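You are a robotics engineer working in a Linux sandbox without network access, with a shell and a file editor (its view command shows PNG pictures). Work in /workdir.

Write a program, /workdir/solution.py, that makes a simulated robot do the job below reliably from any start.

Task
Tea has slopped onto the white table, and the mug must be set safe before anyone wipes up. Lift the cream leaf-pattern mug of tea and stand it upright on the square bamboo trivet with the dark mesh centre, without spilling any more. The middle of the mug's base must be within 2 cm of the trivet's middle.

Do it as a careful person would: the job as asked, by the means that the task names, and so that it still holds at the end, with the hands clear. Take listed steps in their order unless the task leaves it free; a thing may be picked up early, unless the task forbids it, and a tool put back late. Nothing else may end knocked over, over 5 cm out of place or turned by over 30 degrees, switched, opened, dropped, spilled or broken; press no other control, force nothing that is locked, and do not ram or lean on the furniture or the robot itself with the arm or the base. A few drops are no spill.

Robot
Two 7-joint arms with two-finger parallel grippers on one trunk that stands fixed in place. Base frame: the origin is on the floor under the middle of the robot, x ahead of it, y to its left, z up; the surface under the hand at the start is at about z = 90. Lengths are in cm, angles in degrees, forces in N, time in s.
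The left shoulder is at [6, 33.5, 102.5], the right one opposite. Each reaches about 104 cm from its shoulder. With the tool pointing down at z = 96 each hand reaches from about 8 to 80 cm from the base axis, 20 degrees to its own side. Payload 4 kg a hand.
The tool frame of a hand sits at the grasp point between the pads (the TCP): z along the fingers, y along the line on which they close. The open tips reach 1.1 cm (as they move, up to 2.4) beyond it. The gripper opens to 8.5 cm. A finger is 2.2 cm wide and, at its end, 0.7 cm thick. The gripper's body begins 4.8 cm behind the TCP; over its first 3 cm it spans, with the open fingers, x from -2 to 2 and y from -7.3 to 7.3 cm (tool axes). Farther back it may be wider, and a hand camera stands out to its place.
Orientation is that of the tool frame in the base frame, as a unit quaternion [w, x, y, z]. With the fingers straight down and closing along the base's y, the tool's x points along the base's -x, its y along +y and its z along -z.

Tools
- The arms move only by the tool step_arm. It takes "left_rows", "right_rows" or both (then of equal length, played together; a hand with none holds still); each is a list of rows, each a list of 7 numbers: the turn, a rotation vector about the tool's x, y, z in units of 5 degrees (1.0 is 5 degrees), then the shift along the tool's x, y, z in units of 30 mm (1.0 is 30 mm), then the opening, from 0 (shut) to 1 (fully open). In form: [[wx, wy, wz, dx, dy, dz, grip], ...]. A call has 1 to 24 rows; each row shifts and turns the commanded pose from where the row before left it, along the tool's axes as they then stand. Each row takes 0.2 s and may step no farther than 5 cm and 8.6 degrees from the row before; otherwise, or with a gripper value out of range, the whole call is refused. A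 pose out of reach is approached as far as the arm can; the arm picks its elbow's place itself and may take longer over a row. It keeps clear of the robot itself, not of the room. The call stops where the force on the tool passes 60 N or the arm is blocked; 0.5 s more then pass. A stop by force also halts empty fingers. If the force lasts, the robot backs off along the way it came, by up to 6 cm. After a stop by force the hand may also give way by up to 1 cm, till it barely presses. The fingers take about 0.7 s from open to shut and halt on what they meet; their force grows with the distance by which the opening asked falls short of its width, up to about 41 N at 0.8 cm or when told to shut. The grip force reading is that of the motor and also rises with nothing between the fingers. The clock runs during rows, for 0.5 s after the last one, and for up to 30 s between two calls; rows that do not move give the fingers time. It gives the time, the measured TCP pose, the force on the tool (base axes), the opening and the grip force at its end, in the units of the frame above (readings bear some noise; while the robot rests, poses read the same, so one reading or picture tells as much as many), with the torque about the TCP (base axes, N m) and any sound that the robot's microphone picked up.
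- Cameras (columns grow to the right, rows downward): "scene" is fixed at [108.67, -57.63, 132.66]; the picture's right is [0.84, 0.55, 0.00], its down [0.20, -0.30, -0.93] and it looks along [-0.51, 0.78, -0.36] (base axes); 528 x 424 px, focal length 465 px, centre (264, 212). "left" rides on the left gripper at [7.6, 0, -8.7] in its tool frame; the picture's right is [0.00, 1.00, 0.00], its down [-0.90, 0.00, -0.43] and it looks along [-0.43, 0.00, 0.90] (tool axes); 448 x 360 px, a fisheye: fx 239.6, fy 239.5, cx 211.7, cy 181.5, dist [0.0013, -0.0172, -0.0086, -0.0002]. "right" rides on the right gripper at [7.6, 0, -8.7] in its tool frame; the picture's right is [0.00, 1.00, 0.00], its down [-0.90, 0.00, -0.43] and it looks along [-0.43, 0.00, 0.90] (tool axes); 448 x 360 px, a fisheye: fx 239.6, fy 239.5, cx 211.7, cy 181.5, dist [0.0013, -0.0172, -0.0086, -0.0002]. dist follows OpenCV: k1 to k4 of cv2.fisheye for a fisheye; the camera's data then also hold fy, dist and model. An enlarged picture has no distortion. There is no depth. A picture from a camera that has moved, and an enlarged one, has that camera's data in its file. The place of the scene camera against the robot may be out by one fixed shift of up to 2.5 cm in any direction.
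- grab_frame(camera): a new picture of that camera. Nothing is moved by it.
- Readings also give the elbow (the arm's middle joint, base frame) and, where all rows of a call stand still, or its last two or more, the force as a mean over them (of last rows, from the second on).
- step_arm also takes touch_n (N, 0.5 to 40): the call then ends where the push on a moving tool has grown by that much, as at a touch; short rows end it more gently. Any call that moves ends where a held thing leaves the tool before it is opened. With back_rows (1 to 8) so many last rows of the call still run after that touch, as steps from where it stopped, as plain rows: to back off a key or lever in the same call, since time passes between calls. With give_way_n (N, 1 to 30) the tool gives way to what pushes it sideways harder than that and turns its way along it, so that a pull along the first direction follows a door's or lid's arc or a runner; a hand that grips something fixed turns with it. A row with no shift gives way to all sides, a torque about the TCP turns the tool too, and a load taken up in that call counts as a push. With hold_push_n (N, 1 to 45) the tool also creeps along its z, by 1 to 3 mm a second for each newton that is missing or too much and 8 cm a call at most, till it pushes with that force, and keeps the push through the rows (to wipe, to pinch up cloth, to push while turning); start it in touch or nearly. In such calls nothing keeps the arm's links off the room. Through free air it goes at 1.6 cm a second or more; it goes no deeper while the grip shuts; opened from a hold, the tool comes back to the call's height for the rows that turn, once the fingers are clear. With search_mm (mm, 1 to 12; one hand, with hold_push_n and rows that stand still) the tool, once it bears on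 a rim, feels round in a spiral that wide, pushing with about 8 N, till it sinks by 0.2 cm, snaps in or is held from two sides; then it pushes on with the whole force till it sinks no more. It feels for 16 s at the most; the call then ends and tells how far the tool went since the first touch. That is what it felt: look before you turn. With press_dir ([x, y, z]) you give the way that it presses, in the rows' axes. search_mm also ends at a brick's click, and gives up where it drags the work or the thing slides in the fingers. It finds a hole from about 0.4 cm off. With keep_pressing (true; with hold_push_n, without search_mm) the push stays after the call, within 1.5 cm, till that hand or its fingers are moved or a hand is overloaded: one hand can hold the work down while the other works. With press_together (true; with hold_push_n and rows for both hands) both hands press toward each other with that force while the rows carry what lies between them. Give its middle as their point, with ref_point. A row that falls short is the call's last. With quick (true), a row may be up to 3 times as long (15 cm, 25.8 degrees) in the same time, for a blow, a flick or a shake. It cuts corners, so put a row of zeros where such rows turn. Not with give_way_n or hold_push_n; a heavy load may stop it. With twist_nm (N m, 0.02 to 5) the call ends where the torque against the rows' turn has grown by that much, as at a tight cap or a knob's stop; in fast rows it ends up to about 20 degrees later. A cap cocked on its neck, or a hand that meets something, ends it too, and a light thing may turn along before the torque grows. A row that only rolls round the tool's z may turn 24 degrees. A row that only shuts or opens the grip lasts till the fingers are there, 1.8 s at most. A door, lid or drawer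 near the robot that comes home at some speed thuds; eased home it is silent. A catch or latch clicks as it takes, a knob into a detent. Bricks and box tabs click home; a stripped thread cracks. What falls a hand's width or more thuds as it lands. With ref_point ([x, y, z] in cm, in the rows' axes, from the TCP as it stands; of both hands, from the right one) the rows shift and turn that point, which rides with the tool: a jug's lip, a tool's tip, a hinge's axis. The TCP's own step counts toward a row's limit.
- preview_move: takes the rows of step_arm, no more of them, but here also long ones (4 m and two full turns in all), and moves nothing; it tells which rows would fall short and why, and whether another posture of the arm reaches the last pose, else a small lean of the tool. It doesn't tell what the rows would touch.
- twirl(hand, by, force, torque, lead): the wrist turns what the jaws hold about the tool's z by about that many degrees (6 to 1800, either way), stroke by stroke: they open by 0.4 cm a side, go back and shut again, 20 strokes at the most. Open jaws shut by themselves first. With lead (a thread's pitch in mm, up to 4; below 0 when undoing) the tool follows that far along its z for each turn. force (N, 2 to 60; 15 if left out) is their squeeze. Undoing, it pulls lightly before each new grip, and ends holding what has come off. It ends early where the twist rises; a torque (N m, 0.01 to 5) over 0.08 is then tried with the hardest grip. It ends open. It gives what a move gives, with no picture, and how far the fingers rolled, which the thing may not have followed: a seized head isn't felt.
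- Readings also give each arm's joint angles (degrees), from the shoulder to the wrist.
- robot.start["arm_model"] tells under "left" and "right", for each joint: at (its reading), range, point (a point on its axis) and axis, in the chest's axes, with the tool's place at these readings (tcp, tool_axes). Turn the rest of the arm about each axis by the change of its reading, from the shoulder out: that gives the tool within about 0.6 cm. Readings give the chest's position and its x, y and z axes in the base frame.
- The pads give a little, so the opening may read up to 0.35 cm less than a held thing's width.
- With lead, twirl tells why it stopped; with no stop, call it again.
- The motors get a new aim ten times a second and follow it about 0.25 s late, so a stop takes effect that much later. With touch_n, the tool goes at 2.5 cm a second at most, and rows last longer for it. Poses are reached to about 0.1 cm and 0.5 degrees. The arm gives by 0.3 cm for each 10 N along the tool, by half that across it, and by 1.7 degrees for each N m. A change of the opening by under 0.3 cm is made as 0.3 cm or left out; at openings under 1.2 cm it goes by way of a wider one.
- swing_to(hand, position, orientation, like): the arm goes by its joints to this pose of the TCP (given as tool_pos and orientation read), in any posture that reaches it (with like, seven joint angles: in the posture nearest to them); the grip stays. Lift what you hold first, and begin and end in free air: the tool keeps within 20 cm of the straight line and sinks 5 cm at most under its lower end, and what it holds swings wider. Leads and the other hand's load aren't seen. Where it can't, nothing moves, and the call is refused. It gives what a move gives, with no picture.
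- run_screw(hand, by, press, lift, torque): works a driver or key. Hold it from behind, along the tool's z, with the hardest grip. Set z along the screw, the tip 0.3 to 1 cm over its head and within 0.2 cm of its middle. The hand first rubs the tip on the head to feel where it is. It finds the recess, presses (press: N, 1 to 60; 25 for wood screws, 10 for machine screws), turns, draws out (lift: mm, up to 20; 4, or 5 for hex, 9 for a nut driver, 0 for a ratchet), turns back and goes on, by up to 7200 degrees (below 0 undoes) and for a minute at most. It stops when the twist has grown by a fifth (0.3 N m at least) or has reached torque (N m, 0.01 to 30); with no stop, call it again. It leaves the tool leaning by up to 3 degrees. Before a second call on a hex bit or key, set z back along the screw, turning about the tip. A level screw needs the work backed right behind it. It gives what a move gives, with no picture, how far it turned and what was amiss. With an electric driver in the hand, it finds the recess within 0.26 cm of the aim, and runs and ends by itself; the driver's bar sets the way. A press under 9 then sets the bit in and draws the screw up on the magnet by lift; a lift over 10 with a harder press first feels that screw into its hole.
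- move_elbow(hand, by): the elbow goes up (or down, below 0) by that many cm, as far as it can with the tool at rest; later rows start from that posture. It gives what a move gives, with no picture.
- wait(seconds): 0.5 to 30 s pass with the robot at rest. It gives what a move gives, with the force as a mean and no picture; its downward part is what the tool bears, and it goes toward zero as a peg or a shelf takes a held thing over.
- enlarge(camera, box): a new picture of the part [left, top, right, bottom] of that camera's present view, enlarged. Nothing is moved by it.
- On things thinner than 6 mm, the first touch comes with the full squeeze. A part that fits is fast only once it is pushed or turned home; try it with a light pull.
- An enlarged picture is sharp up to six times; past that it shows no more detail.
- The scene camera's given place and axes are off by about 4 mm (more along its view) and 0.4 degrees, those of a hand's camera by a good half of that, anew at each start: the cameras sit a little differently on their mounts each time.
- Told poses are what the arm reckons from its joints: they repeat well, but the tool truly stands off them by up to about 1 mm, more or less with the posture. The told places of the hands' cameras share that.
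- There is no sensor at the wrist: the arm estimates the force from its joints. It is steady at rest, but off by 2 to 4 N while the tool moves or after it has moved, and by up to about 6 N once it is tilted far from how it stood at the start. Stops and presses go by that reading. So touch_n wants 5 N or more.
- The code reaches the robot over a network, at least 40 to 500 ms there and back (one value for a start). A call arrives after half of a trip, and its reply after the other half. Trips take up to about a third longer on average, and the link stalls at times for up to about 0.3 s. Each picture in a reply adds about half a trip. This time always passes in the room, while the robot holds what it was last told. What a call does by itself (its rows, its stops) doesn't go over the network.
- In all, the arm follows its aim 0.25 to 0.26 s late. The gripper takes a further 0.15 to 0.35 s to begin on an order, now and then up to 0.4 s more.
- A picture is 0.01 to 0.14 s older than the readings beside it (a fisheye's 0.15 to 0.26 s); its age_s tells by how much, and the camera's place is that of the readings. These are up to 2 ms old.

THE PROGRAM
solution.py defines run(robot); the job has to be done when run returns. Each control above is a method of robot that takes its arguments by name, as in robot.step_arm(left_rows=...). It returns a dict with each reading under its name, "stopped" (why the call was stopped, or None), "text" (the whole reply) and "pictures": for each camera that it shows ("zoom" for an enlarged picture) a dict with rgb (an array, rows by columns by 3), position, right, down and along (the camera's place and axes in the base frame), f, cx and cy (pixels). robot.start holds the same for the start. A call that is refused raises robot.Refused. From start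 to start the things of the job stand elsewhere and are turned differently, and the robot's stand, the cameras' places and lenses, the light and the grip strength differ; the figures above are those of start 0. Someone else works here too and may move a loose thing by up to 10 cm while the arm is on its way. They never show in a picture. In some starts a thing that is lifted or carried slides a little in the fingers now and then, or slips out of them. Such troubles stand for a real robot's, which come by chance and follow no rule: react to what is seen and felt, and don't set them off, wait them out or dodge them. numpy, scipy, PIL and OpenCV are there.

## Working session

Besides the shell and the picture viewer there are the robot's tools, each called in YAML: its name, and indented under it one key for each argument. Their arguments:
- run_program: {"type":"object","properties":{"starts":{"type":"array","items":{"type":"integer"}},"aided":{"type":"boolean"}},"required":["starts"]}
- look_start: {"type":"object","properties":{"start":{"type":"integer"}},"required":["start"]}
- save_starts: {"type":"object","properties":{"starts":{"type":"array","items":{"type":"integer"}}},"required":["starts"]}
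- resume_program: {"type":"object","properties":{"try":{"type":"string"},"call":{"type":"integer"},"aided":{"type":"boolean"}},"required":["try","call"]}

Start 0 reads:
t: 0.0
left_tool_pos: [41.85, 18.97, 112.46]
left_orientation: [0.0, 0.0, 1.0, 0.0]
left_ft_force: [0.0, 0.0, 0.0]
left_wrist_torque: [0.0, 0.0, 0.0]
left_width: 8.53
left_grasp_force: 0.2
left_joint angles: [-4.6, 12.1, -33.2, 80.5, 6.6, 89.3, 152.0]
left_elbow: [14.39, 34.29, 143.69]
right_tool_pos: [35.28, -13.03, 115.53]
right_orientation: [0.0, 0.0, 1.0, 0.0]
right_ft_force: [0.0, 0.0, 0.0]
right_wrist_torque: [0.0, 0.0, 0.0]
right_width: 8.53
right_grasp_force: 0.0
right_joint angles: [22.1, 6.1, -13.8, 80.2, 1.4, 93.8, 144.3]
right_elbow: [10.18, -31.9, 144.3]
chest position: [0.01, -0.0, 102.47]
chest axes: [[1.0, 0.0002, 0.0], [-0.0002, 1.0, 0.0], [0.0, 0.0, 1.0]]
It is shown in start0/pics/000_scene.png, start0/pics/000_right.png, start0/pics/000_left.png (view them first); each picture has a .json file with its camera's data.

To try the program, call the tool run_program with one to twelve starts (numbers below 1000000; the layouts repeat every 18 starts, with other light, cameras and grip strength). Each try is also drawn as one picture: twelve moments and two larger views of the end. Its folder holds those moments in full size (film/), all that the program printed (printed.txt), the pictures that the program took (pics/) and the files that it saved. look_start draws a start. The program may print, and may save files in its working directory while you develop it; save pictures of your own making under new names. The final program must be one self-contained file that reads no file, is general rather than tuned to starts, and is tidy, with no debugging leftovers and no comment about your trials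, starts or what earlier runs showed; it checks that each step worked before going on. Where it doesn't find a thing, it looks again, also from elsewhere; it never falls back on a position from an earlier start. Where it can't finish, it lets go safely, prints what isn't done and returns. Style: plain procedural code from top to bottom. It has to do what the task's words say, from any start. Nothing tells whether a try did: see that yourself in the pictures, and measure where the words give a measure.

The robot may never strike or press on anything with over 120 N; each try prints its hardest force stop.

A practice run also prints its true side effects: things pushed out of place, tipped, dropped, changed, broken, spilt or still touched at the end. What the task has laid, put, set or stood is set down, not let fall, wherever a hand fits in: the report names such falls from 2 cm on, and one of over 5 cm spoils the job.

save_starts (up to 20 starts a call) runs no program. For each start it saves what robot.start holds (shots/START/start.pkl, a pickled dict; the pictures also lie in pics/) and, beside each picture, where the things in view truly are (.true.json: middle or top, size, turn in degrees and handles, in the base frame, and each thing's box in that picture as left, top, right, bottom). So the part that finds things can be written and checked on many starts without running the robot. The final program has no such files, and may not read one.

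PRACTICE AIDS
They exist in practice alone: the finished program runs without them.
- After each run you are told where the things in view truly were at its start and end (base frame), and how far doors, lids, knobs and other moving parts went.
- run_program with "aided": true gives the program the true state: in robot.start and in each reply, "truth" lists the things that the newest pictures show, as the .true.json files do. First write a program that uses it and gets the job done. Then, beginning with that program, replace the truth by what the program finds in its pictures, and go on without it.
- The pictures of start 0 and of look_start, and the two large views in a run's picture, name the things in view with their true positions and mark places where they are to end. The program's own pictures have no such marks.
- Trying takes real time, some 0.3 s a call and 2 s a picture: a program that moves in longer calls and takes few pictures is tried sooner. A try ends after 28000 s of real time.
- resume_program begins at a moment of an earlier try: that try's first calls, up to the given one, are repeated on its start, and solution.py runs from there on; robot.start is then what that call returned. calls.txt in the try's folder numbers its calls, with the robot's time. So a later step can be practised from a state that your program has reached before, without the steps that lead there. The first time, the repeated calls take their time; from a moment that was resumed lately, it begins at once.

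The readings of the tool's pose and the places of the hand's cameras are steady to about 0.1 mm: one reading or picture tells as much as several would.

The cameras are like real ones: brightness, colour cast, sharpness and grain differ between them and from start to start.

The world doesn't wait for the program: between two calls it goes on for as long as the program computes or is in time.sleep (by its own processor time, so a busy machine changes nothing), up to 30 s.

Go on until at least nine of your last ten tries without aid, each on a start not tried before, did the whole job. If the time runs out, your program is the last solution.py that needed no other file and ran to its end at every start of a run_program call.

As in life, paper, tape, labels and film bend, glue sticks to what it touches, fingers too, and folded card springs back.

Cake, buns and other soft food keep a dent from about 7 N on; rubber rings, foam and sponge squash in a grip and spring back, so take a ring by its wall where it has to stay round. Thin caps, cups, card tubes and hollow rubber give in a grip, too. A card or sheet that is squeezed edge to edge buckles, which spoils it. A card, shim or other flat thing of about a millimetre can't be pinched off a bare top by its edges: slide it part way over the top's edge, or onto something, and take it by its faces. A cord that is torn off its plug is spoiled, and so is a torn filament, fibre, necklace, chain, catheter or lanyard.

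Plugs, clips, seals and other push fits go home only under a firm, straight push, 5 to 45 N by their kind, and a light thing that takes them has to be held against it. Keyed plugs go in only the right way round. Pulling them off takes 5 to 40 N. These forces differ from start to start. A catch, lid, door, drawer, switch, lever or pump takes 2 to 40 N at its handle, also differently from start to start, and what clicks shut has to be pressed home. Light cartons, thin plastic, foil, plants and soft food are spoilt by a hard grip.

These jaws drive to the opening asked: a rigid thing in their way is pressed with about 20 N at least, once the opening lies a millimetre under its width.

```bash
cd /workdir; ls -laR . | head -50; cat start0/pics/*.json
```

```text
.:
total 16
drwxr-xr-x  4 agent agent 4096 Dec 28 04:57 .
drwxr-xr-x 22 root  root  4096 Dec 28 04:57 ..
drwxr-xr-x  2 agent agent 4096 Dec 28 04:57 pics
drwxr-xr-x  3 agent agent 4096 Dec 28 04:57 start0

./pics:
total 8
drwxr-xr-x 2 agent agent 4096 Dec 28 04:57 .
drwxr-xr-x 4 agent agent 4096 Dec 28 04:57 ..

./start0:
total 12
drwxr-xr-x 3 agent agent 4096 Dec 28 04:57 .
drwxr-xr-x 4 agent agent 4096 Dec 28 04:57 ..
drwxr-xr-x 2 agent agent 4096 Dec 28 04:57 pics

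./start0/pics:
total 688
drwxr-xr-x 2 agent agent   4096 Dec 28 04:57 .
drwxr-xr-x 3 agent agent   4096 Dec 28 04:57 ..
-rw-r--r-- 1 agent agent    271 Jan  1  1970 000_left.json
-rw-r--r-- 1 agent agent 188927 Jan  1  1970 000_left.png
-rw-r--r-- 1 agent agent    270 Jan  1  1970 000_right.json
-rw-r--r-- 1 agent agent 191742 Jan  1  1970 000_right.png
-rw-r--r-- 1 agent agent    197 Jan  1  1970 000_scene.json
-rw-r--r-- 1 agent agent 296436 Jan  1  1970 000_scene.png
{"position": [34.3, 19.01, 121.3], "right": [0.0002, 1.0, -0.0002], "down": [0.9031, -0.0001, 0.4296], "along": [0.4296, -0.0002, -0.9031], "f": 239.6, "cx": 211.7, "cy": 181.5, "fy": 239.5, "dist": [0.0013, -0.0172, -0.0086, -0.0002], "model": "fisheye", "age_s": 0.161}{"position": [27.71, -12.97, 124.13], "right": [-0.0006, 1.0, 0.0007], "down": [0.903, 0.0002, 0.4297], "along": [0.4297, 0.0009, -0.903], "f": 239.6, "cx": 211.7, "cy": 181.5, "fy": 239.5, "dist": [0.0013, -0.0172, -0.0086, -0.0002], "model": "fisheye", "age_s": 0.174}{"position": [108.67, -57.63, 132.66], "right": [0.8353, 0.5498, 0.0], "down": [0.1985, -0.3017, -0.9325], "along": [-0.5127, 0.7789, -0.3611], "f": 465.3, "cx": 264.0, "cy": 212.0, "age_s": 0.082}
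```

View /workdir/start0/pics/000_scene.png

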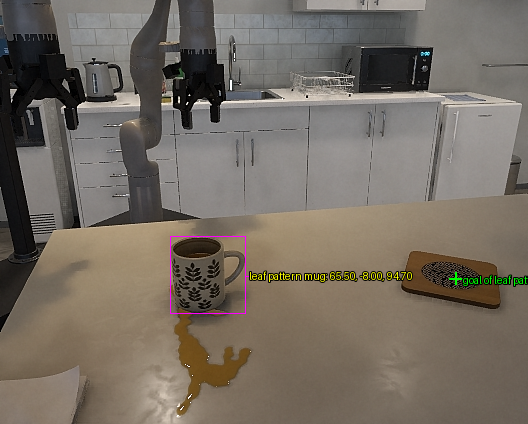

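View /workdir/start0/pics/000_right.png

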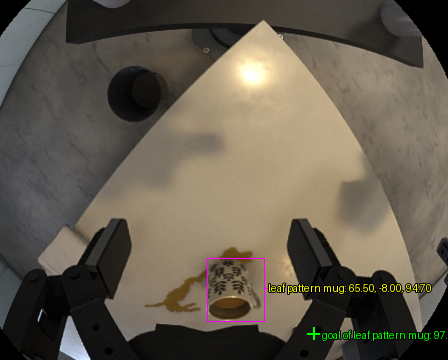

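View /workdir/start0/pics/000_left.png

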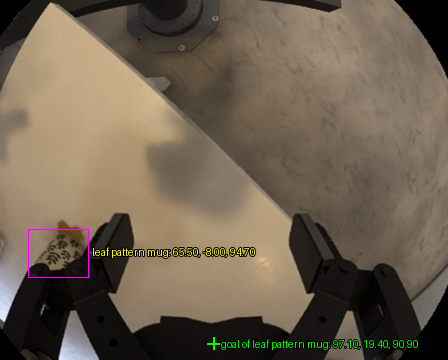

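save_starts:
  starts: [0,1,2,3,4,5,6,7,8,9,10,11,12,13,14,15,16,17]

```text
shots/0: start.pkl, pics/000_scene.true.json, pics/000_right.true.json, pics/000_left.true.json
shots/1: start.pkl, pics/000_scene.true.json, pics/000_right.true.json, pics/000_left.true.json
shots/2: start.pkl, pics/000_scene.true.json, pics/000_right.true.json, pics/000_left.true.json
shots/3: start.pkl, pics/000_scene.true.json, pics/000_right.true.json, pics/000_left.true.json
shots/4: start.pkl, pics/000_scene.true.json, pics/000_right.true.json, pics/000_left.true.json
shots/5: start.pkl, pics/000_scene.true.json, pics/000_right.true.json, pics/000_left.true.json
shots/6: start.pkl, pics/000_scene.true.json, pics/000_right.true.json, pics/000_left.true.json
shots/7: start.pkl, pics/000_scene.true.json, pics/000_right.true.json, pics/000_left.true.json
shots/8: start.pkl, pics/000_scene.true.json, pics/000_right.true.json, pics/000_left.true.json
shots/9: start.pkl, pics/000_scene.true.json, pics/000_right.true.json, pics/000_left.true.json
shots/10: start.pkl, pics/000_scene.true.json, pics/000_right.true.json, pics/000_left.true.json
shots/11: start.pkl, pics/000_scene.true.json, pics/000_right.true.json, pics/000_left.true.json
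shots/12: start.pkl, pics/000_scene.true.json, pics/000_right.true.json, pics/000_left.true.json
shots/13: start.pkl, pics/000_scene.true.json, pics/000_right.true.json, pics/000_left.true.json
shots/14: start.pkl, pics/000_scene.true.json, pics/000_right.true.json, pics/000_left.true.json
shots/15: start.pkl, pics/000_scene.true.json, pics/000_right.true.json, pics/000_left.true.json
shots/16: start.pkl, pics/000_scene.true.json, pics/000_right.true.json, pics/000_left.true.json
shots/17: start.pkl, pics/000_scene.true.json, pics/000_right.true.json, pics/000_left.true.json
```

```bash
cd /workdir; ls -R shots/0; cat shots/0/pics/*.true.json; python3 -c "
import pickle,numpy as np
s=pickle.load(open('shots/0/start.pkl','rb'))
for k,v in s.items():
    if k=='pictures':
        for c,p in v.items(): print(c,{a:(b if a!='rgb' else b.shape) for a,b in p.items()})
    else: print(k,v)
"; nproc; python3 -V; python3 -c "import cv2,scipy;print(cv2.__version__,scipy.__version__)"; pip list 2>/dev/null
```

```text
shots/0:
pics
start.pkl

shots/0/pics:
000_left.json
000_left.png
000_left.true.json
000_right.json
000_right.png
000_right.true.json
000_scene.json
000_scene.png
000_scene.true.json
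{"time_s": 0.0, "things": [{"name": "leaf pattern mug", "centre": [65.5, -8.0, 94.7], "size": [12.2, 8.0, 9.4], "yaw": 57.0, "tilt": 0, "foot_top_z": [90.0, 99.4], "box": [28, 229, 88, 277]}, {"name": "bamboo trivet", "top": [97.1, 19.4, 90.9], "size": [12.0, 12.0], "yaw": -83.0}]}{"time_s": 0.0, "things": [{"name": "leaf pattern mug", "centre": [65.5, -8.0, 94.7], "size": [12.2, 8.0, 9.4], "yaw": 57.0, "tilt": 0, "foot_top_z": [90.0, 99.4], "box": [207, 258, 264, 321]}, {"name": "bamboo trivet", "top": [97.1, 19.4, 90.9], "size": [12.0, 12.0], "yaw": -83.0}]}{"time_s": 0.0, "things": [{"name": "leaf pattern mug", "centre": [65.5, -8.0, 94.7], "size": [12.2, 8.0, 9.4], "yaw": 57.0, "tilt": 0, "foot_top_z": [90.0, 99.4], "box": [170, 236, 245, 313]}, {"name": "bamboo trivet", "top": [97.1, 19.4, 90.9], "size": [12.0, 12.0], "yaw": -83.0}]}stopped None
text t: 0.0
left_tool_pos: [41.85, 18.97, 112.46]
left_orientation: [0.0, 0.0, 1.0, 0.0]
left_ft_force: [0.0, 0.0, 0.0]
left_wrist_torque: [0.0, 0.0, 0.0]
left_width: 8.53
left_grasp_force: 0.2
left_joint angles: [-4.6, 12.1, -33.2, 80.5, 6.6, 89.3, 152.0]
left_elbow: [14.39, 34.29, 143.69]
right_tool_pos: [35.28, -13.03, 115.53]
right_orientation: [0.0, 0.0, 1.0, 0.0]
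right_ft_force: [0.0, 0.0, 0.0]
right_wrist_torque: [0.0, 0.0, 0.0]
right_width: 8.53
right_grasp_force: 0.0
right_joint angles: [22.1, 6.1, -13.8, 80.2, 1.4, 93.8, 144.3]
right_elbow: [10.18, -31.9, 144.3]
chest position: [0.01, -0.0, 102.47]
chest axes: [[1.0, 0.0002, 0.0], [-0.0002, 1.0, 0.0], [0.0, 0.0, 1.0]]
t 0.0
left_tool_pos [41.85, 18.97, 112.46]
left_orientation [0.0, 0.0, 1.0, 0.0]
left_ft_force [0.0, 0.0, 0.0]
left_wrist_torque [0.0, 0.0, 0.0]
left_width 8.53
left_grasp_force 0.2
left_joint angles [-4.6, 12.1, -33.2, 80.5, 6.6, 89.3, 152.0]
left_elbow [14.39, 34.29, 143.69]
right_tool_pos [35.28, -13.03, 115.53]
right_orientation [0.0, 0.0, 1.0, 0.0]
right_ft_force [0.0, 0.0, 0.0]
right_wrist_torque [0.0, 0.0, 0.0]
right_width 8.53
right_grasp_force 0.0
right_joint angles [22.1, 6.1, -13.8, 80.2, 1.4, 93.8, 144.3]
right_elbow [10.18, -31.9, 144.3]
chest position [0.01, -0.0, 102.47]
chest axes [[1.0, 0.0002, 0.0], [-0.0002, 1.0, 0.0], [0.0, 0.0, 1.0]]
scene {'position': array([108.67, -57.63, 132.66]), 'right': array([0.8353, 0.5498, 0.    ]), 'down': array([ 0.1985, -0.3017, -0.9325]), 'along': array([-0.5127,  0.7789, -0.3611]), 'f': 465.3, 'cx': 264.0, 'cy': 212.0, 'age_s': 0.082, 'rgb': (424, 528, 3)}
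right {'position': array([ 27.71, -12.97, 124.13]), 'right': array([-6.e-04,  1.e+00,  7.e-04]), 'down': array([9.030e-01, 2.000e-04, 4.297e-01]), 'along': array([ 4.297e-01,  9.000e-04, -9.030e-01]), 'f': 239.6, 'cx': 211.7, 'cy': 181.5, 'fy': 239.5, 'dist': array([ 0.0013, -0.0172, -0.0086, -0.0002]), 'model': 'fisheye', 'age_s': 0.174, 'rgb': (360, 448, 3)}
left {'position': array([ 34.3 ,  19.01, 121.3 ]), 'right': array([ 2.e-04,  1.e+00, -2.e-04]), 'down': array([ 9.031e-01, -1.000e-04,  4.296e-01]), 'along': array([ 4.296e-01, -2.000e-04, -9.031e-01]), 'f': 239.6, 'cx': 211.7, 'cy': 181.5, 'fy': 239.5, 'dist': array([ 0.0013, -0.0172, -0.0086, -0.0002]), 'model': 'fisheye', 'age_s': 0.161, 'rgb': (360, 448, 3)}
arm_model {'left': {'at': [-4.65, 12.14, -33.17, 80.47, 6.59, 89.32, 152.01], 'range': [[-175.0, 175.0], [-126.0, 126.0], [-175.0, 175.0], [2.0, 145.0], [-175.0, 175.0], [-117.0, 117.0], [-175.0, 175.0]], 'point': [[6.0, 33.0, -12.84], [5.96, 33.54, 0.0], [10.31, 34.53, 20.57], [14.43, 34.33, 41.21], [32.53, 23.98, 41.04], [41.87, 18.99, 40.91], [41.87, 18.97, 24.17]], 'axis': [[0.0, 0.0, -1.0], [-0.081, 0.9967, 0.0], [0.2096, 0.017, 0.9776], [0.4654, 0.8776, -0.1151], [0.8828, -0.4696, -0.0117], [0.4697, 0.8829, -0.0003], [0.0, -0.0004, -1.0]], 'slides': [False, False, False, False, False, False, False], 'tcp': [41.87, 18.96, 9.96], 'tool_axes': [[-1.0, 0.0004, 0.0], [0.0004, 1.0, -0.0004], [0.0, -0.0004, -1.0]]}, 'right': {'at': [22.05, 6.09, -13.85, 80.22, 1.45, 93.85, 144.31], 'range': [[-175.0, 175.0], [-126.0, 126.0], [-175.0, 175.0], [2.0, 145.0], [-175.0, 175.0], [-117.0, 117.0], [-175.0, 175.0]], 'point': [[6.0, -33.0, -12.84], [6.2, -33.5, 0.0], [8.51, -33.25, 20.92], [10.21, -31.9, 41.85], [26.72, -19.24, 43.28], [35.29, -13.05, 43.99], [35.28, -13.03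, 27.24]], 'axis': [[0.0, 0.0, 1.0], [-0.3755, 0.9268, 0.0], [-0.0984, -0.0399, -0.9944], [-0.5851, 0.8106, 0.0254], [-0.81, -0.5826, -0.0674], [-0.5839, 0.8118, 0.0002], [-0.0001, -0.0003, 1.0]], 'slides': [False, False, False, False, False, False, False], 'tcp': [35.28, -13.03, 13.04], 'tool_axes': [[-1.0, -0.0006, -0.0001], [-0.0006, 1.0, 0.0003], [0.0001, 0.0003, -1.0]]}}
2
Python 3.13.15
4.12.0 1.16.1
```

```bash
cd /workdir; cat > sheet.py <<'E'
import pickle,numpy as np,cv2,sys
for part in range(2):
  ims=[]
  for i in range(part*9,part*9+9):
    s=pickle.load(open(f'shots/{i}/start.pkl','rb'))
    im=cv2.resize(s['pictures']['scene']['rgb'][:,:,::-1].copy(),(528,424))
    cv2.putText(im,str(i),(5,25),0,0.9,(0,255,255),2)
    ims.append(im)
  cv2.imwrite(f'sheet{part}.png',np.vstack([np.hstack(ims[r*3:r*3+3]) for r in range(3)]))
E
python3 sheet.py
```

```text
(no output)
```

View /workdir/sheet0.png

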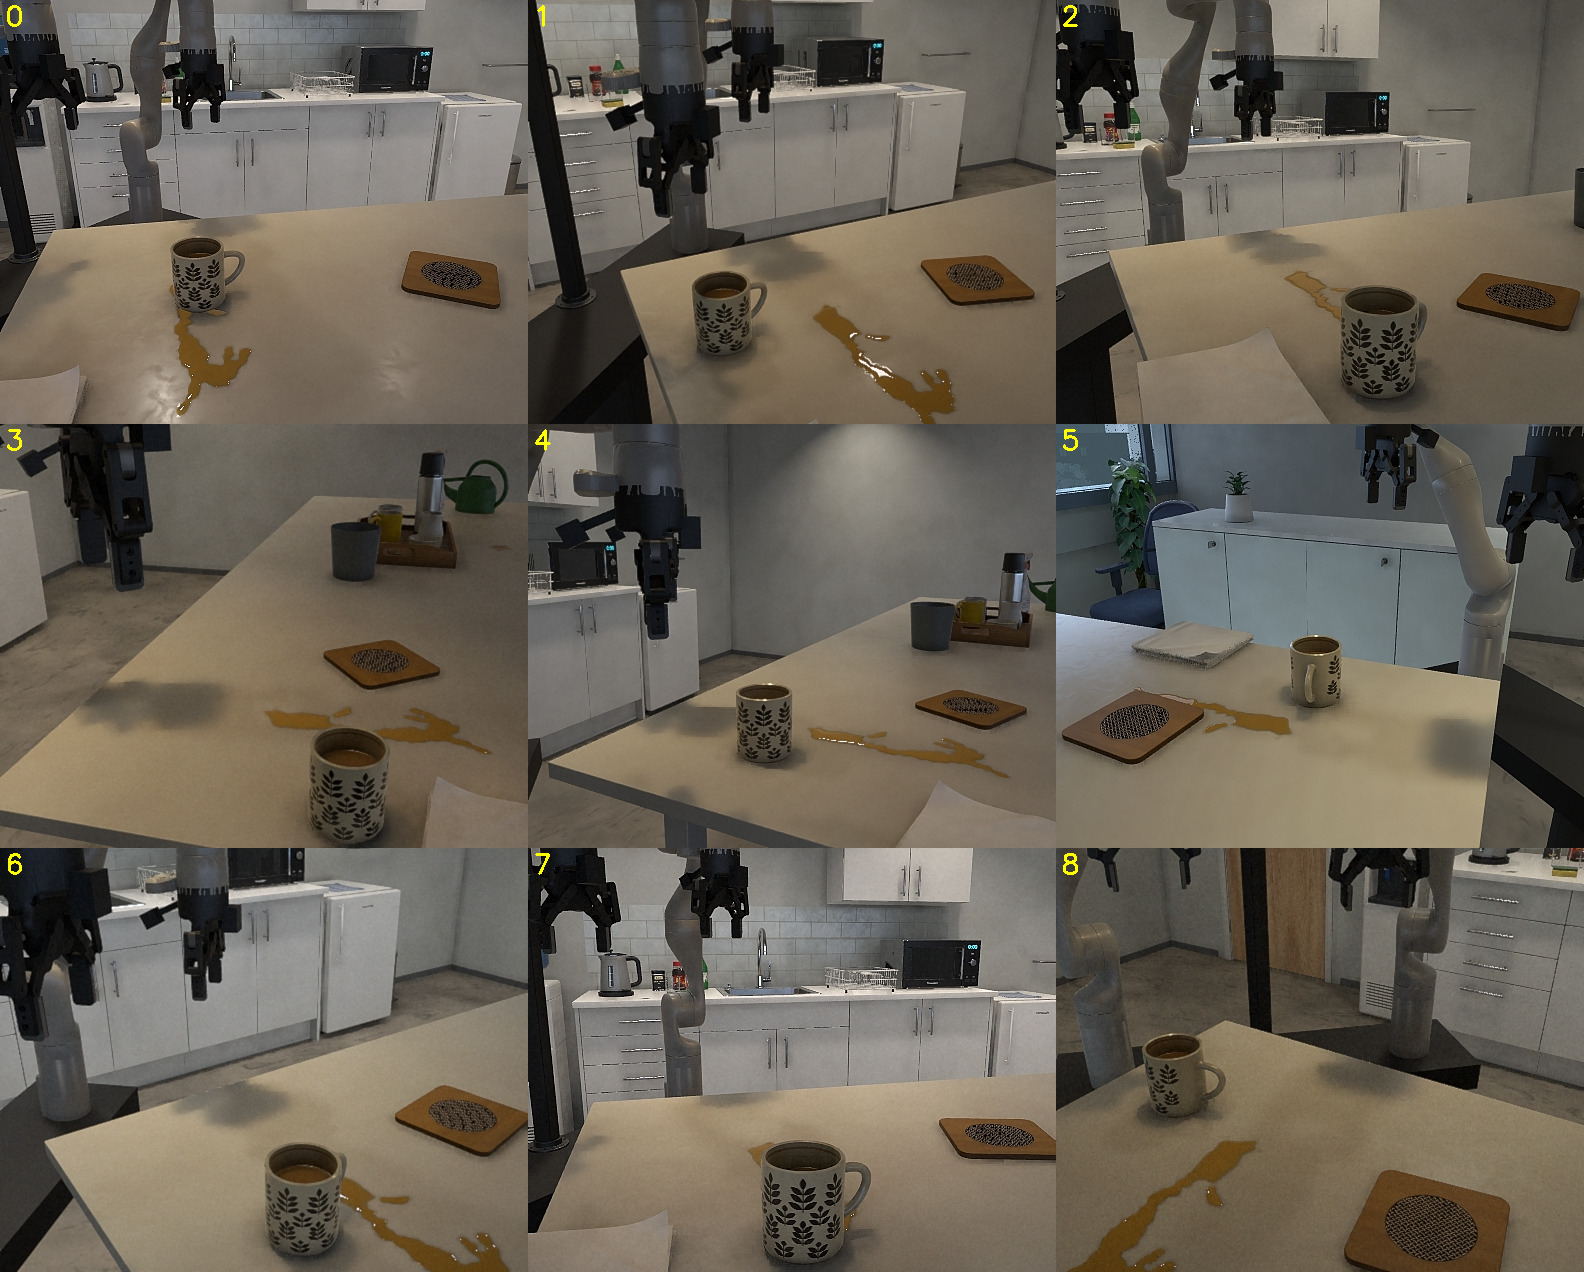

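View /workdir/sheet1.png

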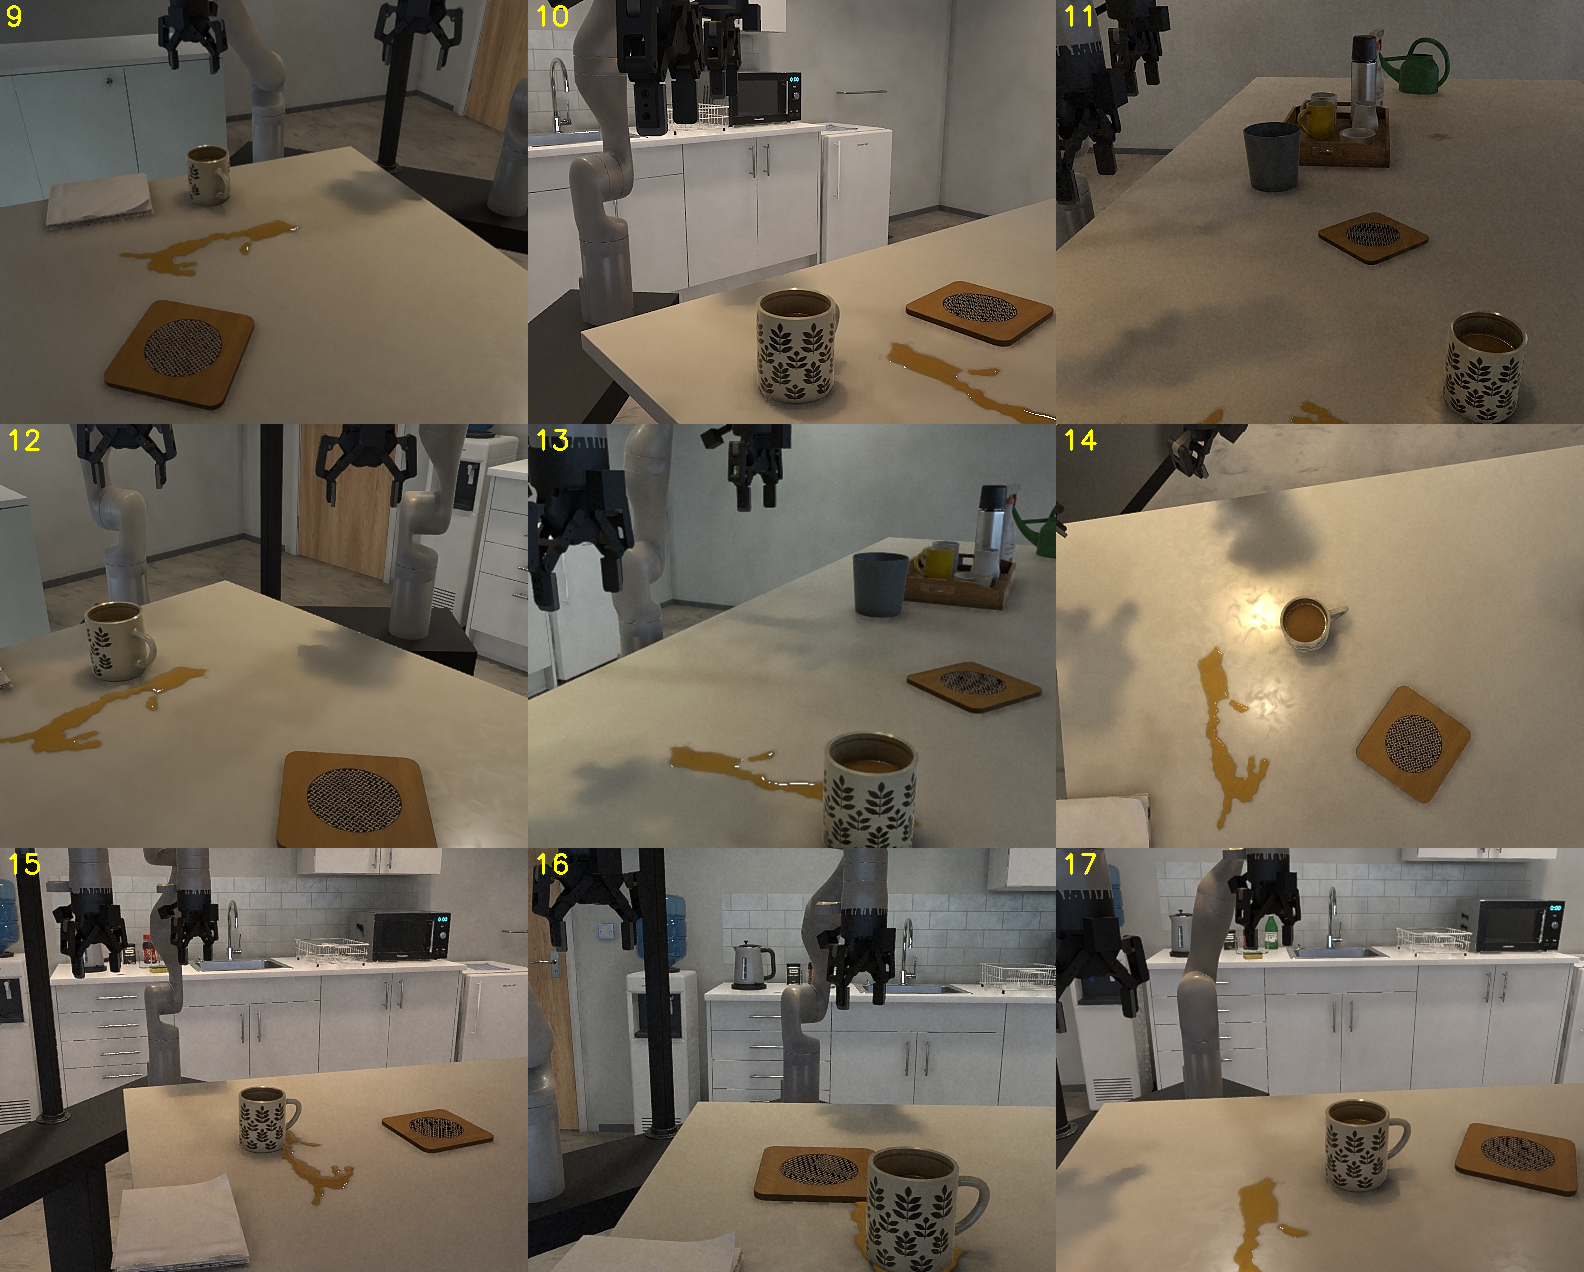

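```bash
cd /workdir; python3 -c "
import pickle,json,numpy as np
for i in range(18):
    s=pickle.load(open(f'shots/{i}/start.pkl','rb'))
    t=json.load(open(f'shots/{i}/pics/000_scene.true.json'))['things']
    p=s['pictures']['scene']
    print(i,[(x['name'],x.get('centre',x.get('top')),x['size'],x['yaw']) for x in t])
    print('    cam',p['position'],p['along'],p['f'],p['rgb'].shape,'L',s['left_tool_pos'],'R',s['right_tool_pos'],s['chest position'], s['pictures']['left']['rgb'].shape, s['pictures']['left']['f'])
"
```

```text
0 [('leaf pattern mug', [65.5, -8.0, 94.7], [12.2, 8.0, 9.4], 57.0), ('bamboo trivet', [97.1, 19.4, 90.9], [12.0, 12.0], -83.0)]
    cam [108.67 -57.63 132.66] [-0.5127  0.7789 -0.3611] 465.3 (424, 528, 3) L [41.85, 18.97, 112.46] R [35.28, -13.03, 115.53] [0.01, -0.0, 102.47] (360, 448, 3) 239.6Traceback (most recent call last):
  File "<string>", line 7, in <module>
    print(i,[(x['name'],x.get('centre',x.get('top')),x['size'],x['yaw']) for x in t])
                                                     ~^^^^^^^^
KeyError: 'size'
```

```bash
cd /workdir; python3 -c "
import pickle,json,numpy as np
for i in range(18):
    s=pickle.load(open(f'shots/{i}/start.pkl','rb'))
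    t=json.load(open(f'shots/{i}/pics/000_scene.true.json'))['things']
    p=s['pictures']['scene']
    print(i,[(x['name'],x.get('centre',x.get('top')),x.get('size'),x.get('yaw')) for x in t])
    print('    cam',p['position'],p['along'],p['f'],p['rgb'].shape,'L',s['left_tool_pos'],'R',s['right_tool_pos'],s['chest position'], s['pictures']['left']['rgb'].shape, s['pictures']['left']['f'], s['left_orientation'], s['right_orientation'])
"; cat shots/1/pics/000_scene.true.json
```

```text
0 [('leaf pattern mug', [65.5, -8.0, 94.7], [12.2, 8.0, 9.4], 57.0), ('bamboo trivet', [97.1, 19.4, 90.9], [12.0, 12.0], -83.0)]
    cam [108.67 -57.63 132.66] [-0.5127  0.7789 -0.3611] 465.3 (424, 528, 3) L [41.85, 18.97, 112.46] R [35.28, -13.03, 115.53] [0.01, -0.0, 102.47] (360, 448, 3) 239.6 [0.0, 0.0, 1.0, 0.0] [0.0, 0.0, 1.0, 0.0]
1 [('leaf pattern mug', [44.7, -20.9, 94.7], [12.2, 8.0, 9.4], 57.0), ('bamboo trivet', [79.3, 7.8, 90.9], [12.0, 12.0], -67.0), ('paper napkin', [61.4, -47.7, 91.2], None, None), ('paper napkin', [61.7, -47.8, 91.5], None, None), ('paper napkin', [61.6, -47.6, 90.8], None, None), ('paper napkin', [62.1, -47.8, 91.3], None, None), ('paper napkin', [61.7, -47.4, 90.3], None, None), ('paper napkin', [61.7, -47.9, 90.4], None, None), ('paper napkin', [61.8, -47.6, 90.1], None, None)]
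    cam [ 72.01 -75.97 136.16] [-0.2969  0.8773 -0.3771] 494.6 (424, 528, 3) L [36.7, 8.17, 118.25] R [39.34, -23.78, 112.68] [-0.01, 0.0, 102.49] (360, 448, 3) 239.6 [0.0, 0.0, 1.0, 0.0] [-0.001, -0.001, 1.0, 0.0]
2 [('leaf pattern mug', [80.3, -33.3, 94.7], [12.2, 8.0, 9.4], 57.0), ('bamboo trivet', [95.7, -7.4, 90.9], [12.0, 12.0], -19.0), ('paper napkin', [65.0, -44.2, 91.2], None, None), ('paper napkin', [65.3, -44.3, 91.5], None, None), ('paper napkin', [65.2, -44.1, 90.8], None, None), ('paper napkin', [65.6, -44.3, 91.3], None, None), ('paper napkin', [65.2, -43.9, 90.3], None, None), ('paper napkin', [65.2, -44.4, 90.4], None, None), ('paper napkin', [65.3, -44.0, 90.1], None, None), ('paper napkin', [65.5, -44.1, 90.2], None, None)]
    cam [ 88.48 -85.18 122.5 ] [-0.2922  0.9273 -0.2341] 507.2 (424, 528, 3) L [44.89, 9.9, 112.7] R [37.82, -26.15, 116.68] [0.0, -0.0, 102.48] (360, 448, 3) 239.6 [0.0, 0.0, 1.0, 0.0] [0.0, 0.0, 1.0, 0.0]
3 [('leaf pattern mug', [58.9, -32.1, 94.7], [12.2, 8.0, 9.4], 57.0), ('bamboo trivet', [88.1, -5.0, 90.9], [12.0, 12.0], 168.0)]
    cam [ 23.09 -73.03 133.63] [ 0.4765  0.7963 -0.3727] 582.5 (424, 528, 3) L [45.58, 6.02, 115.77] R [36.27, -28.26, 120.96] [-0.01, -0.01, 102.49] (360, 448, 3) 239.6 [0.0, 0.0, 1.0, 0.0] [0.001, 0.001, 1.0, 0.001]
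4 [('leaf pattern mug', [57.5, -10.3, 94.7], [12.2, 8.0, 9.4], 57.0), ('bamboo trivet', [98.4, -5.6, 90.9], [12.0, 12.0], -73.0), ('paper napkin', [72.1, -44.2, 91.2], None, None), ('paper napkin', [72.3, -44.3, 91.5], None, None), ('paper napkin', [72.2, -44.0, 90.8], None, None), ('paper napkin', [72.3, -43.9, 90.3], None, None), ('paper napkin', [72.7, -44.3, 91.3], None, None), ('paper napkin', [72.3, -44.4, 90.4], None, None), ('paper napkin', [72.4, -44.0, 90.1], None, None)]
    cam [ 38.79 -79.9  122.55] [ 0.31    0.9319 -0.1882] 492.1 (424, 528, 3) L [44.97, 9.53, 112.25] R [41.23, -20.52, 111.77] [0.01, 0.01, 102.47] (360, 448, 3) 239.6 [0.0, 0.0, 1.0, 0.0] [0.001, -0.002, 1.0, 0.0]
5 [('leaf pattern mug', [55.8, -15.6, 94.7], [12.2, 8.0, 9.4], 57.0), ('bamboo trivet', [83.2, -20.1, 90.9], [12.0, 12.0], 34.0)]
    cam [ 85.07  52.23 132.95] [-0.3815 -0.8452 -0.3743] 514.1 (424, 528, 3) L [36.61, 8.64, 116.85] R [36.81, -27.6, 119.98] [0.01, -0.01, 102.46] (360, 448, 3) 239.6 [0.0, 0.0, 1.0, 0.0] [0.0, 0.0, 1.0, 0.0]
6 [('leaf pattern mug', [62.7, -13.7, 94.7], [12.2, 8.0, 9.4], 57.0), ('bamboo trivet', [82.9, 13.7, 90.9], [12.0, 12.0], -39.0), ('paper napkin', [68.5, -40.6, 91.2], None, None), ('paper napkin', [68.8, -40.7, 91.5], None, None), ('paper napkin', [68.7, -40.5, 90.8], None, None), ('paper napkin', [69.1, -40.8, 91.3], None, None), ('paper napkin', [68.7, -40.3, 90.3], None, None), ('paper napkin', [68.8, -40.8, 90.4], None, None), ('paper napkin', [68.9, -40.8, 90.5], None, None), ('paper napkin', [68.8, -40.5, 90.1], None, None), ('bamboo trivet', [82.7, 13.7, 90.4], [15.3, 15.3, 0.9], -35.0)]
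    cam [ 68.37 -67.73 136.01] [-0.1574  0.9001 -0.4061] 582.5 (424, 528, 3) L [42.95, 16.39, 108.91] R [40.28, -22.14, 117.83] [-0.02, 0.01, 102.47] (360, 448, 3) 239.6 [0.0, 0.0, 1.0, 0.0] [0.0, 0.0, 1.0, 0.002]
7 [('leaf pattern mug', [78.6, -24.6, 94.7], [12.2, 8.0, 9.4], 57.0), ('bamboo trivet', [88.6, 14.0, 90.9], [12.0, 12.0], -65.0)]
    cam [103.23 -68.75 120.95] [-0.5128  0.832  -0.2118] 536.0 (424, 528, 3) L [34.19, 15.64, 121.43] R [33.56, -17.04, 119.31] [0.0, 0.01, 102.47] (360, 448, 3) 239.6 [0.0, 0.0, 1.0, 0.0] [0.0, 0.001, 1.0, 0.0]
8 [('leaf pattern mug', [44.9, -16.6, 94.7], [12.2, 8.0, 9.4], 57.0), ('bamboo trivet', [76.1, 7.8, 90.9], [12.0, 12.0], -39.0)]
    cam [119.7  -15.14 137.73] [-0.8546  0.1951 -0.4812] 577.0 (424, 528, 3) L [35.09, 13.58, 116.03] R [32.36, -19.13, 119.61] [-0.01, 0.0, 102.48] (360, 448, 3) 239.6 [0.0, 0.0, 1.0, 0.0] [-0.002, 0.002, 1.0, 0.0]
9 [('leaf pattern mug', [56.2, -23.6, 94.7], [12.2, 8.0, 9.4], 57.0), ('bamboo trivet', [92.7, -8.8, 90.9], [12.0, 12.0], 94.0), ('paper napkin', [65.0, -44.2, 91.2], None, None), ('paper napkin', [65.3, -44.3, 91.5], None, None), ('paper napkin', [65.2, -44.0, 90.8], None, None), ('paper napkin', [65.6, -44.3, 91.3], None, None), ('paper napkin', [65.6, -44.4, 91.0], None, None), ('paper napkin', [65.5, -44.5, 90.9], None, None), ('paper napkin', [65.2, -43.9, 90.3], None, None), ('paper napkin', [65.2, -44.4, 90.4], None, None), ('paper napkin', [65.4, -44.3, 90.5], None, None), ('paper napkin', [65.4, -44.5, 90.7], None, None), ('paper napkin', [65.5, -44.1, 90.2], None, None)]
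    cam [129.33  17.65 138.62] [-0.7906 -0.3383 -0.5104] 492.3 (424, 528, 3) L [36.74, 8.06, 115.73] R [41.8, -34.77, 111.9] [0.01, 0.01, 102.49] (360, 448, 3) 239.6 [0.0, 0.0, 1.0, 0.0] [-0.001, 0.0, 1.0, 0.003]
10 [('leaf pattern mug', [49.0, -14.2, 94.7], [12.2, 8.0, 9.4], 57.0), ('bamboo trivet', [71.7, 5.2, 90.9], [12.0, 12.0], -44.0), ('paper napkin', [65.0, -44.2, 91.2], None, None), ('paper napkin', [65.3, -44.3, 91.5], None, None), ('paper napkin', [65.2, -44.1, 90.8], None, None), ('paper napkin', [65.6, -44.3, 91.3], None, None), ('paper napkin', [65.2, -43.9, 90.3], None, None), ('paper napkin', [65.2, -44.4, 90.4], None, None), ('paper napkin', [65.3, -44.0, 90.1], None, None)]
    cam [ 51.93 -71.98 124.53] [-0.0945  0.9655 -0.2426] 582.5 (424, 528, 3) L [34.44, 15.14, 119.85] R [38.42, -25.32, 119.36] [-0.0, 0.01, 102.47] (360, 448, 3) 239.6 [0.0, 0.0, 1.0, 0.0] [0.001, 0.0, 1.0, 0.001]
11 [('leaf pattern mug', [86.1, -21.3, 94.7], [12.2, 8.0, 9.4], 102.0), ('bamboo trivet', [73.5, 17.4, 90.9], [12.0, 12.0], 129.0), ('small table bin', [50.5, 43.5, 96.5], [12.8, 12.5, 13.0], -90.0)]
    cam [ 73.68 -76.76 137.03] [-0.1004  0.9102 -0.4017] 556.9 (424, 528, 3) L [34.89, 14.15, 118.55] R [41.7, -19.33, 114.3] [-0.01, 0.01, 102.47] (360, 448, 3) 239.6 [0.001, 0.0, 1.0, 0.0] [0.0, 0.0, 1.0, 0.0]
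12 [('leaf pattern mug', [56.9, -19.9, 94.7], [12.2, 8.0, 9.4], 57.0), ('bamboo trivet', [84.3, 10.6, 90.9], [12.0, 12.0], 82.0), ('paper napkin', [61.4, -47.7, 91.2], None, None), ('paper napkin', [61.7, -47.8, 91.5], None, None), ('paper napkin', [61.6, -47.6, 90.8], None, None), ('paper napkin', [62.1, -47.8, 91.3], None, None), ('paper napkin', [61.7, -47.4, 90.3], None, None), ('paper napkin', [61.7, -47.9, 90.4], None, None), ('paper napkin', [61.8, -47.6, 90.1], None, None), ('paper napkin', [62.0, -47.6, 90.2], None, None)]
    cam [133.23   3.07 133.95] [-0.9044 -0.0306 -0.4257] 582.5 (424, 528, 3) L [43.58, 14.77, 113.46] R [40.77, -21.26, 115.37] [-0.01, -0.01, 102.47] (360, 448, 3) 239.6 [0.001, 0.0, 1.0, 0.0] [0.0, 0.0, 1.0, 0.0]
13 [('leaf pattern mug', [72.3, -18.2, 94.7], [12.2, 8.0, 9.4], 102.0), ('bamboo trivet', [76.6, 23.8, 90.9], [12.0, 12.0], 140.0), ('paper napkin', [77.2, -35.3, 91.2], None, None), ('paper napkin', [77.4, -35.2, 91.5], None, None), ('paper napkin', [77.2, -35.1, 90.8], None, None), ('paper napkin', [77.1, -34.9, 90.3], None, None), ('paper napkin', [77.7, -35.0, 91.3], None, None), ('paper napkin', [77.3, -35.0, 90.1], None, None), ('bamboo trivet', [76.7, 23.8, 90.4], [15.3, 15.3, 0.9], 144.0)]
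    cam [ 86.45 -65.66 125.82] [-0.3783  0.8771 -0.296 ] 580.5 (424, 528, 3) L [40.92, 21.03, 117.31] R [41.37, -19.99, 111.06] [-0.01, -0.01, 102.46] (360, 448, 3) 239.6 [0.001, 0.0, 1.0, 0.0] [-0.001, 0.0, 1.0, 0.0]
14 [('leaf pattern mug', [68.0, 4.9, 94.7], [12.2, 8.0, 9.4], 57.0), ('bamboo trivet', [93.9, -2.1, 90.9], [12.0, 12.0], -4.0)]
    cam [ 76.72  -8.61 183.14] [-0.0989  0.1388 -0.9854] 515.8 (424, 528, 3) L [43.5, 14.95, 112.46] R [35.22, -13.18, 116.46] [0.0, 0.01, 102.48] (360, 448, 3) 239.6 [0.0, 0.0, 1.0, 0.0] [0.0, 0.0, 1.0, 0.0]
15 [('leaf pattern mug', [69.5, -13.8, 94.7], [12.2, 8.0, 9.4], 57.0), ('bamboo trivet', [93.8, 5.8, 90.9], [12.0, 12.0], -42.0)]
    cam [117.49 -97.56 135.08] [-0.4755  0.8353 -0.276 ] 582.5 (424, 528, 3) L [36.4, 9.48, 118.52] R [33.27, -17.51, 118.75] [0.01, 0.01, 102.48] (360, 448, 3) 239.6 [0.0, 0.0, 1.0, 0.0] [-0.002, 0.0, 1.0, 0.0]
16 [('leaf pattern mug', [80.1, -21.8, 94.7], [12.2, 8.0, 9.4], 57.0), ('bamboo trivet', [60.2, -16.5, 90.9], [12.0, 12.0], -140.0), ('bamboo trivet', [60.2, -16.4, 90.4], [15.3, 15.3, 0.9], -136.0)]
    cam [107.37 -65.29 121.56] [-0.712   0.6669 -0.2198] 582.5 (424, 528, 3) L [45.1, 8.86, 108.89] R [33.49, -31.65, 118.7] [0.02, 0.0, 102.49] (360, 448, 3) 239.6 [0.0, 0.0, 1.0, 0.0] [0.001, 0.002, 1.0, 0.0]
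17 [('leaf pattern mug', [72.5, 7.8, 94.7], [12.2, 8.0, 9.4], 57.0), ('bamboo trivet', [86.8, 24.5, 90.9], [12.0, 12.0], 10.0), ('paper napkin', [68.5, -40.6, 91.2], None, None), ('paper napkin', [68.8, -40.7, 91.5], None, None), ('paper napkin', [68.7, -40.5, 90.8], None, None), ('paper napkin', [68.7, -40.3, 90.3], None, None), ('paper napkin', [69.1, -40.8, 91.3], None, None), ('paper napkin', [68.8, -40.8, 90.4], None, None), ('paper napkin', [68.8, -40.5, 90.1], None, None)]
    cam [105.65 -44.   127.9 ] [-0.5885  0.7409 -0.3236] 500.4 (424, 528, 3) L [38.28, 25.49, 117.09] R [44.28, -12.32, 111.35] [-0.0, -0.0, 102.49] (360, 448, 3) 239.6 [0.0, -0.001, 1.0, 0.0] [0.0, -0.001, 1.0, 0.001]
{"time_s": 0.0, "things": [{"name": "leaf pattern mug", "centre": [44.7, -20.9, 94.7], "size": [12.2, 8.0, 9.4], "yaw": 57.0, "tilt": 0, "foot_top_z": [90.0, 99.4], "box": [164, 271, 240, 356]}, {"name": "bamboo trivet", "top": [79.3, 7.8, 90.9], "size": [12.0, 12.0], "yaw": -67.0}, {"name": "paper napkin", "centre": [61.4, -47.7, 91.2], "corners": [[73.2, -50.1, 91.2], [61.8, -35.7, 91.1], [49.7, -45.3, 91.2], [61.1, -59.7, 91.0]], "top_z": 91.2, "own_corners": [[61.8, -35.7, 91.1], [49.7, -45.3, 91.2], [61.1, -59.7, 91.0], [73.2, -50.1, 91.2]], "lies_open": 1.0}, {"name": "paper napkin", "centre": [61.7, -47.8, 91.5], "corners": [[73.6, -49.8, 91.5], [61.7, -36.3, 93.2], [49.9, -45.7, 91.4], [61.7, -59.8, 91.4]], "top_z": 93.2, "own_corners": [[61.7, -36.3, 93.2], [49.9, -45.7, 91.4], [61.7, -59.8, 91.4], [73.6, -49.8, 91.5]], "lies_open": 1.0}, {"name": "paper napkin", "centre": [61.6, -47.6, 90.8], "corners": [[73.5, -49.8, 90.8], [61.8, -35.6, 90.8], [49.8, -45.4, 90.8], [61.5, -59.6, 90.7]], "top_z": 90.8, "own_corners": [[61.8, -35.6, 90.8], [49.8, -45.4, 90.8], [61.5, -59.6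, 90.7], [73.5, -49.8, 90.8]], "lies_open": 1.0}, {"name": "paper napkin", "centre": [62.1, -47.8, 91.3], "corners": [[74.0, -49.7, 91.3], [61.9, -35.8, 91.3], [50.2, -46.0, 91.3], [62.2, -59.9, 91.2]], "top_z": 91.3, "own_corners": [[61.9, -35.8, 91.3], [50.2, -46.0, 91.3], [62.2, -59.9, 91.2], [74.0, -49.7, 91.3]], "lies_open": 1.0}, {"name": "paper napkin", "centre": [61.7, -47.4, 90.3], "corners": [[73.5, -49.7, 90.3], [61.9, -35.4, 90.3], [49.9, -45.2, 90.3], [61.5, -59.4, 90.1]], "top_z": 90.3, "own_corners": [[61.9, -35.4, 90.3], [49.9, -45.2, 90.3], [61.5, -59.4, 90.1], [73.5, -49.7, 90.3]], "lies_open": 1.0}, {"name": "paper napkin", "centre": [61.7, -47.9, 90.4], "corners": [[73.5, -50.3, 90.4], [62.0, -35.9, 90.4], [49.9, -45.5, 90.4], [61.4, -59.9, 90.2]], "top_z": 90.4, "own_corners": [[62.0, -35.9, 90.4], [49.9, -45.5, 90.4], [61.4, -59.9, 90.2], [73.5, -50.3, 90.4]], "lies_open": 1.0}, {"name": "paper napkin", "centre": [61.8, -47.6, 90.1], "corners": [[73.7, -49.3, 90.1], [61.5, -35.5, 90.1], [49.9, -45.8, 90.0], [62.1, -59.6, 89.9]], "top_z": 90.1, "own_corners": [[61.5, -35.5, 90.1], [49.9, -45.8, 90.0], [62.1, -59.6, 89.9], [73.7, -49.3, 90.1]], "lies_open": 1.0}]}
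```

```bash
cd /workdir; mkdir -p dev; cat > dev/kin.py <<'E'
import numpy as np
from scipy.spatial.transform import Rotation as Rot

def tool_axes(heading, pitch):
    a, p = np.radians([heading, pitch])
    z = np.array([np.cos(p) * np.cos(a), np.cos(p) * np.sin(a), -np.sin(p)])
    x = np.array([np.sin(p) * np.cos(a), np.sin(p) * np.sin(a), np.cos(p)])
    return np.column_stack([x, np.cross(z, x), z])

def turn_about(axis, angle):
    x, y, z = axis
    k = np.array([[0, -z, y], [z, 0, -x], [-y, x, 0]])
    return np.eye(3) + np.sin(angle) * k + (1 - np.cos(angle)) * k @ k

def arm_chain(start, hand):
    m = start["arm_model"][hand]
    chest, axes = np.array(start["chest position"]), np.array(start["chest axes"]).T
    ax = np.array(m["axis"]) @ axes.T
    return dict(at=np.array(m["at"]), range=np.array(m["range"]), point=np.array(m["point"]) @ axes.T + chest,
                axis=ax / np.linalg.norm(ax, axis=1)[:, None], tcp=axes @ m["tcp"] + chest,
                tool=Rot.from_matrix(axes @ np.array(m["tool_axes"]).T).as_matrix())

def forward(chain, joints):
    R, t = np.eye(3), np.zeros(3)
    pts, axs = [], []
    for p, a, d in zip(chain["point"], chain["axis"], np.radians(joints - chain["at"])):
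        pts.append(R @ p + t); axs.append(R @ a)
        r = turn_about(a, d)
        t = t + R @ (p - r @ p)
        R = R @ r
    return R @ chain["tcp"] + t, R @ chain["tool"], np.array(pts), np.array(axs)

def inverse(chain, pos, axes, seed, margin=6):
    q = np.array(seed, float)
    lo, hi = chain["range"][:, 0] + margin, chain["range"][:, 1] - margin
    for _ in range(80):
        p, R, pts, axs = forward(chain, q)
        err = np.r_[pos - p, 30 * Rot.from_matrix(axes @ R.T).as_rotvec()]
        if np.linalg.norm(err) < 0.1:
            return q
        J = np.vstack([np.cross(axs, p - pts).T, 30 * axs.T])
        step = np.degrees(J.T @ np.linalg.solve(J @ J.T + 4 * np.eye(6), err))
        q = np.clip(q + step / max(1, np.abs(step).max() / 15), lo, hi)
    return None
E
cat > dev/t1.py <<'E'
import pickle,json,numpy as np,sys
sys.path.insert(0,'dev')
from kin import *
np.set_printoptions(precision=1,suppress=True)
s=pickle.load(open('shots/0/start.pkl','rb'))
for h,sg in(('left',1),('right',-1)):
    c=arm_chain(s,h)
    q=np.array(s[h+'_joint angles'])
    print(h,forward(c,q)[0], forward(c,np.zeros(7))[2], forward(c,np.zeros(7))[1])
    seed=np.array([0,20,0,80,0,40,0.])
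    for pos,hd,p in(((45,sg*28,135),-sg*25,45),((60,0,97),0,30),((98,sg*5,97),-sg*15,25),((45,-20,97),20,30),((45,-20,97),50,40)):
        q=inverse(c,np.array(pos,float),tool_axes(hd,p),seed)
        print(pos,hd,p,q, None if q is None else forward(c,q)[2][3])
E
python3 dev/t1.py
```

```text
left [ 41.8  18.9 112.4] [[  6.   33.   89.6]
 [  6.   33.5 102.5]
 [  6.   34.2 123.5]
 [  6.   33.5 144.5]
 [  6.   32.9 165.4]
 [  6.   32.9 176. ]
 [  6.   32.9 192.7]] [[-1.  0. -0.]
 [-0. -1.  0.]
 [-0.  0.  1.]]
(45, 28, 135) -25 45 [-12.4 -12.2   0.3  77.2 -26.2  78.   34.5] [ -2.8  31.6 143.6]
(60, 0, 97) 0 30 [ 91.1  50.6  66.8 109.8  21.6  -0.5 -76.5] [  6.3   0.1 128.7]
(98, 5, 97) -15 25 [18.8 65.3  3.6 43.1  5.6  6.7 -9.6] [ 42.4  21.2 120. ]
(45, -20, 97) 20 30 [  86.6   57.4   21.9   58.9   43.1   75.6 -108.5] [  8.7  -2.5 125. ]
(45, -20, 97) 50 40 None None
right [ 35.3 -13.  115.5] [[  6.  -33.   89.6]
 [  6.  -33.5 102.5]
 [  6.  -34.2 123.5]
 [  6.  -33.5 144.5]
 [  6.  -32.9 165.4]
 [  6.  -32.9 176. ]
 [  6.  -32.9 192.7]] [[-1.  0. -0.]
 [-0. -1.  0.]
 [-0.  0.  1.]]
(45, -28, 135) 25 45 [-12.4 -12.2   0.3  77.2 -26.2  78.   34.6] [ -2.8 -31.6 143.6]
(60, 0, 97) 0 30 [ 91.1  50.6  66.8 109.8  21.6  -0.5 -76.5] [  6.3  -0.1 128.7]
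(98, -5, 97) 15 25 [18.7 65.3  3.6 43.2  5.6  6.7 -9.5] [ 42.4 -21.2 120. ]
(45, -20, 97) 20 30 None None
(45, -20, 97) 50 40 [-55.8  18.2 -52.4 136.6 -84.7  26.7 135.5] [ 12.5 -43.9 142.6]
```

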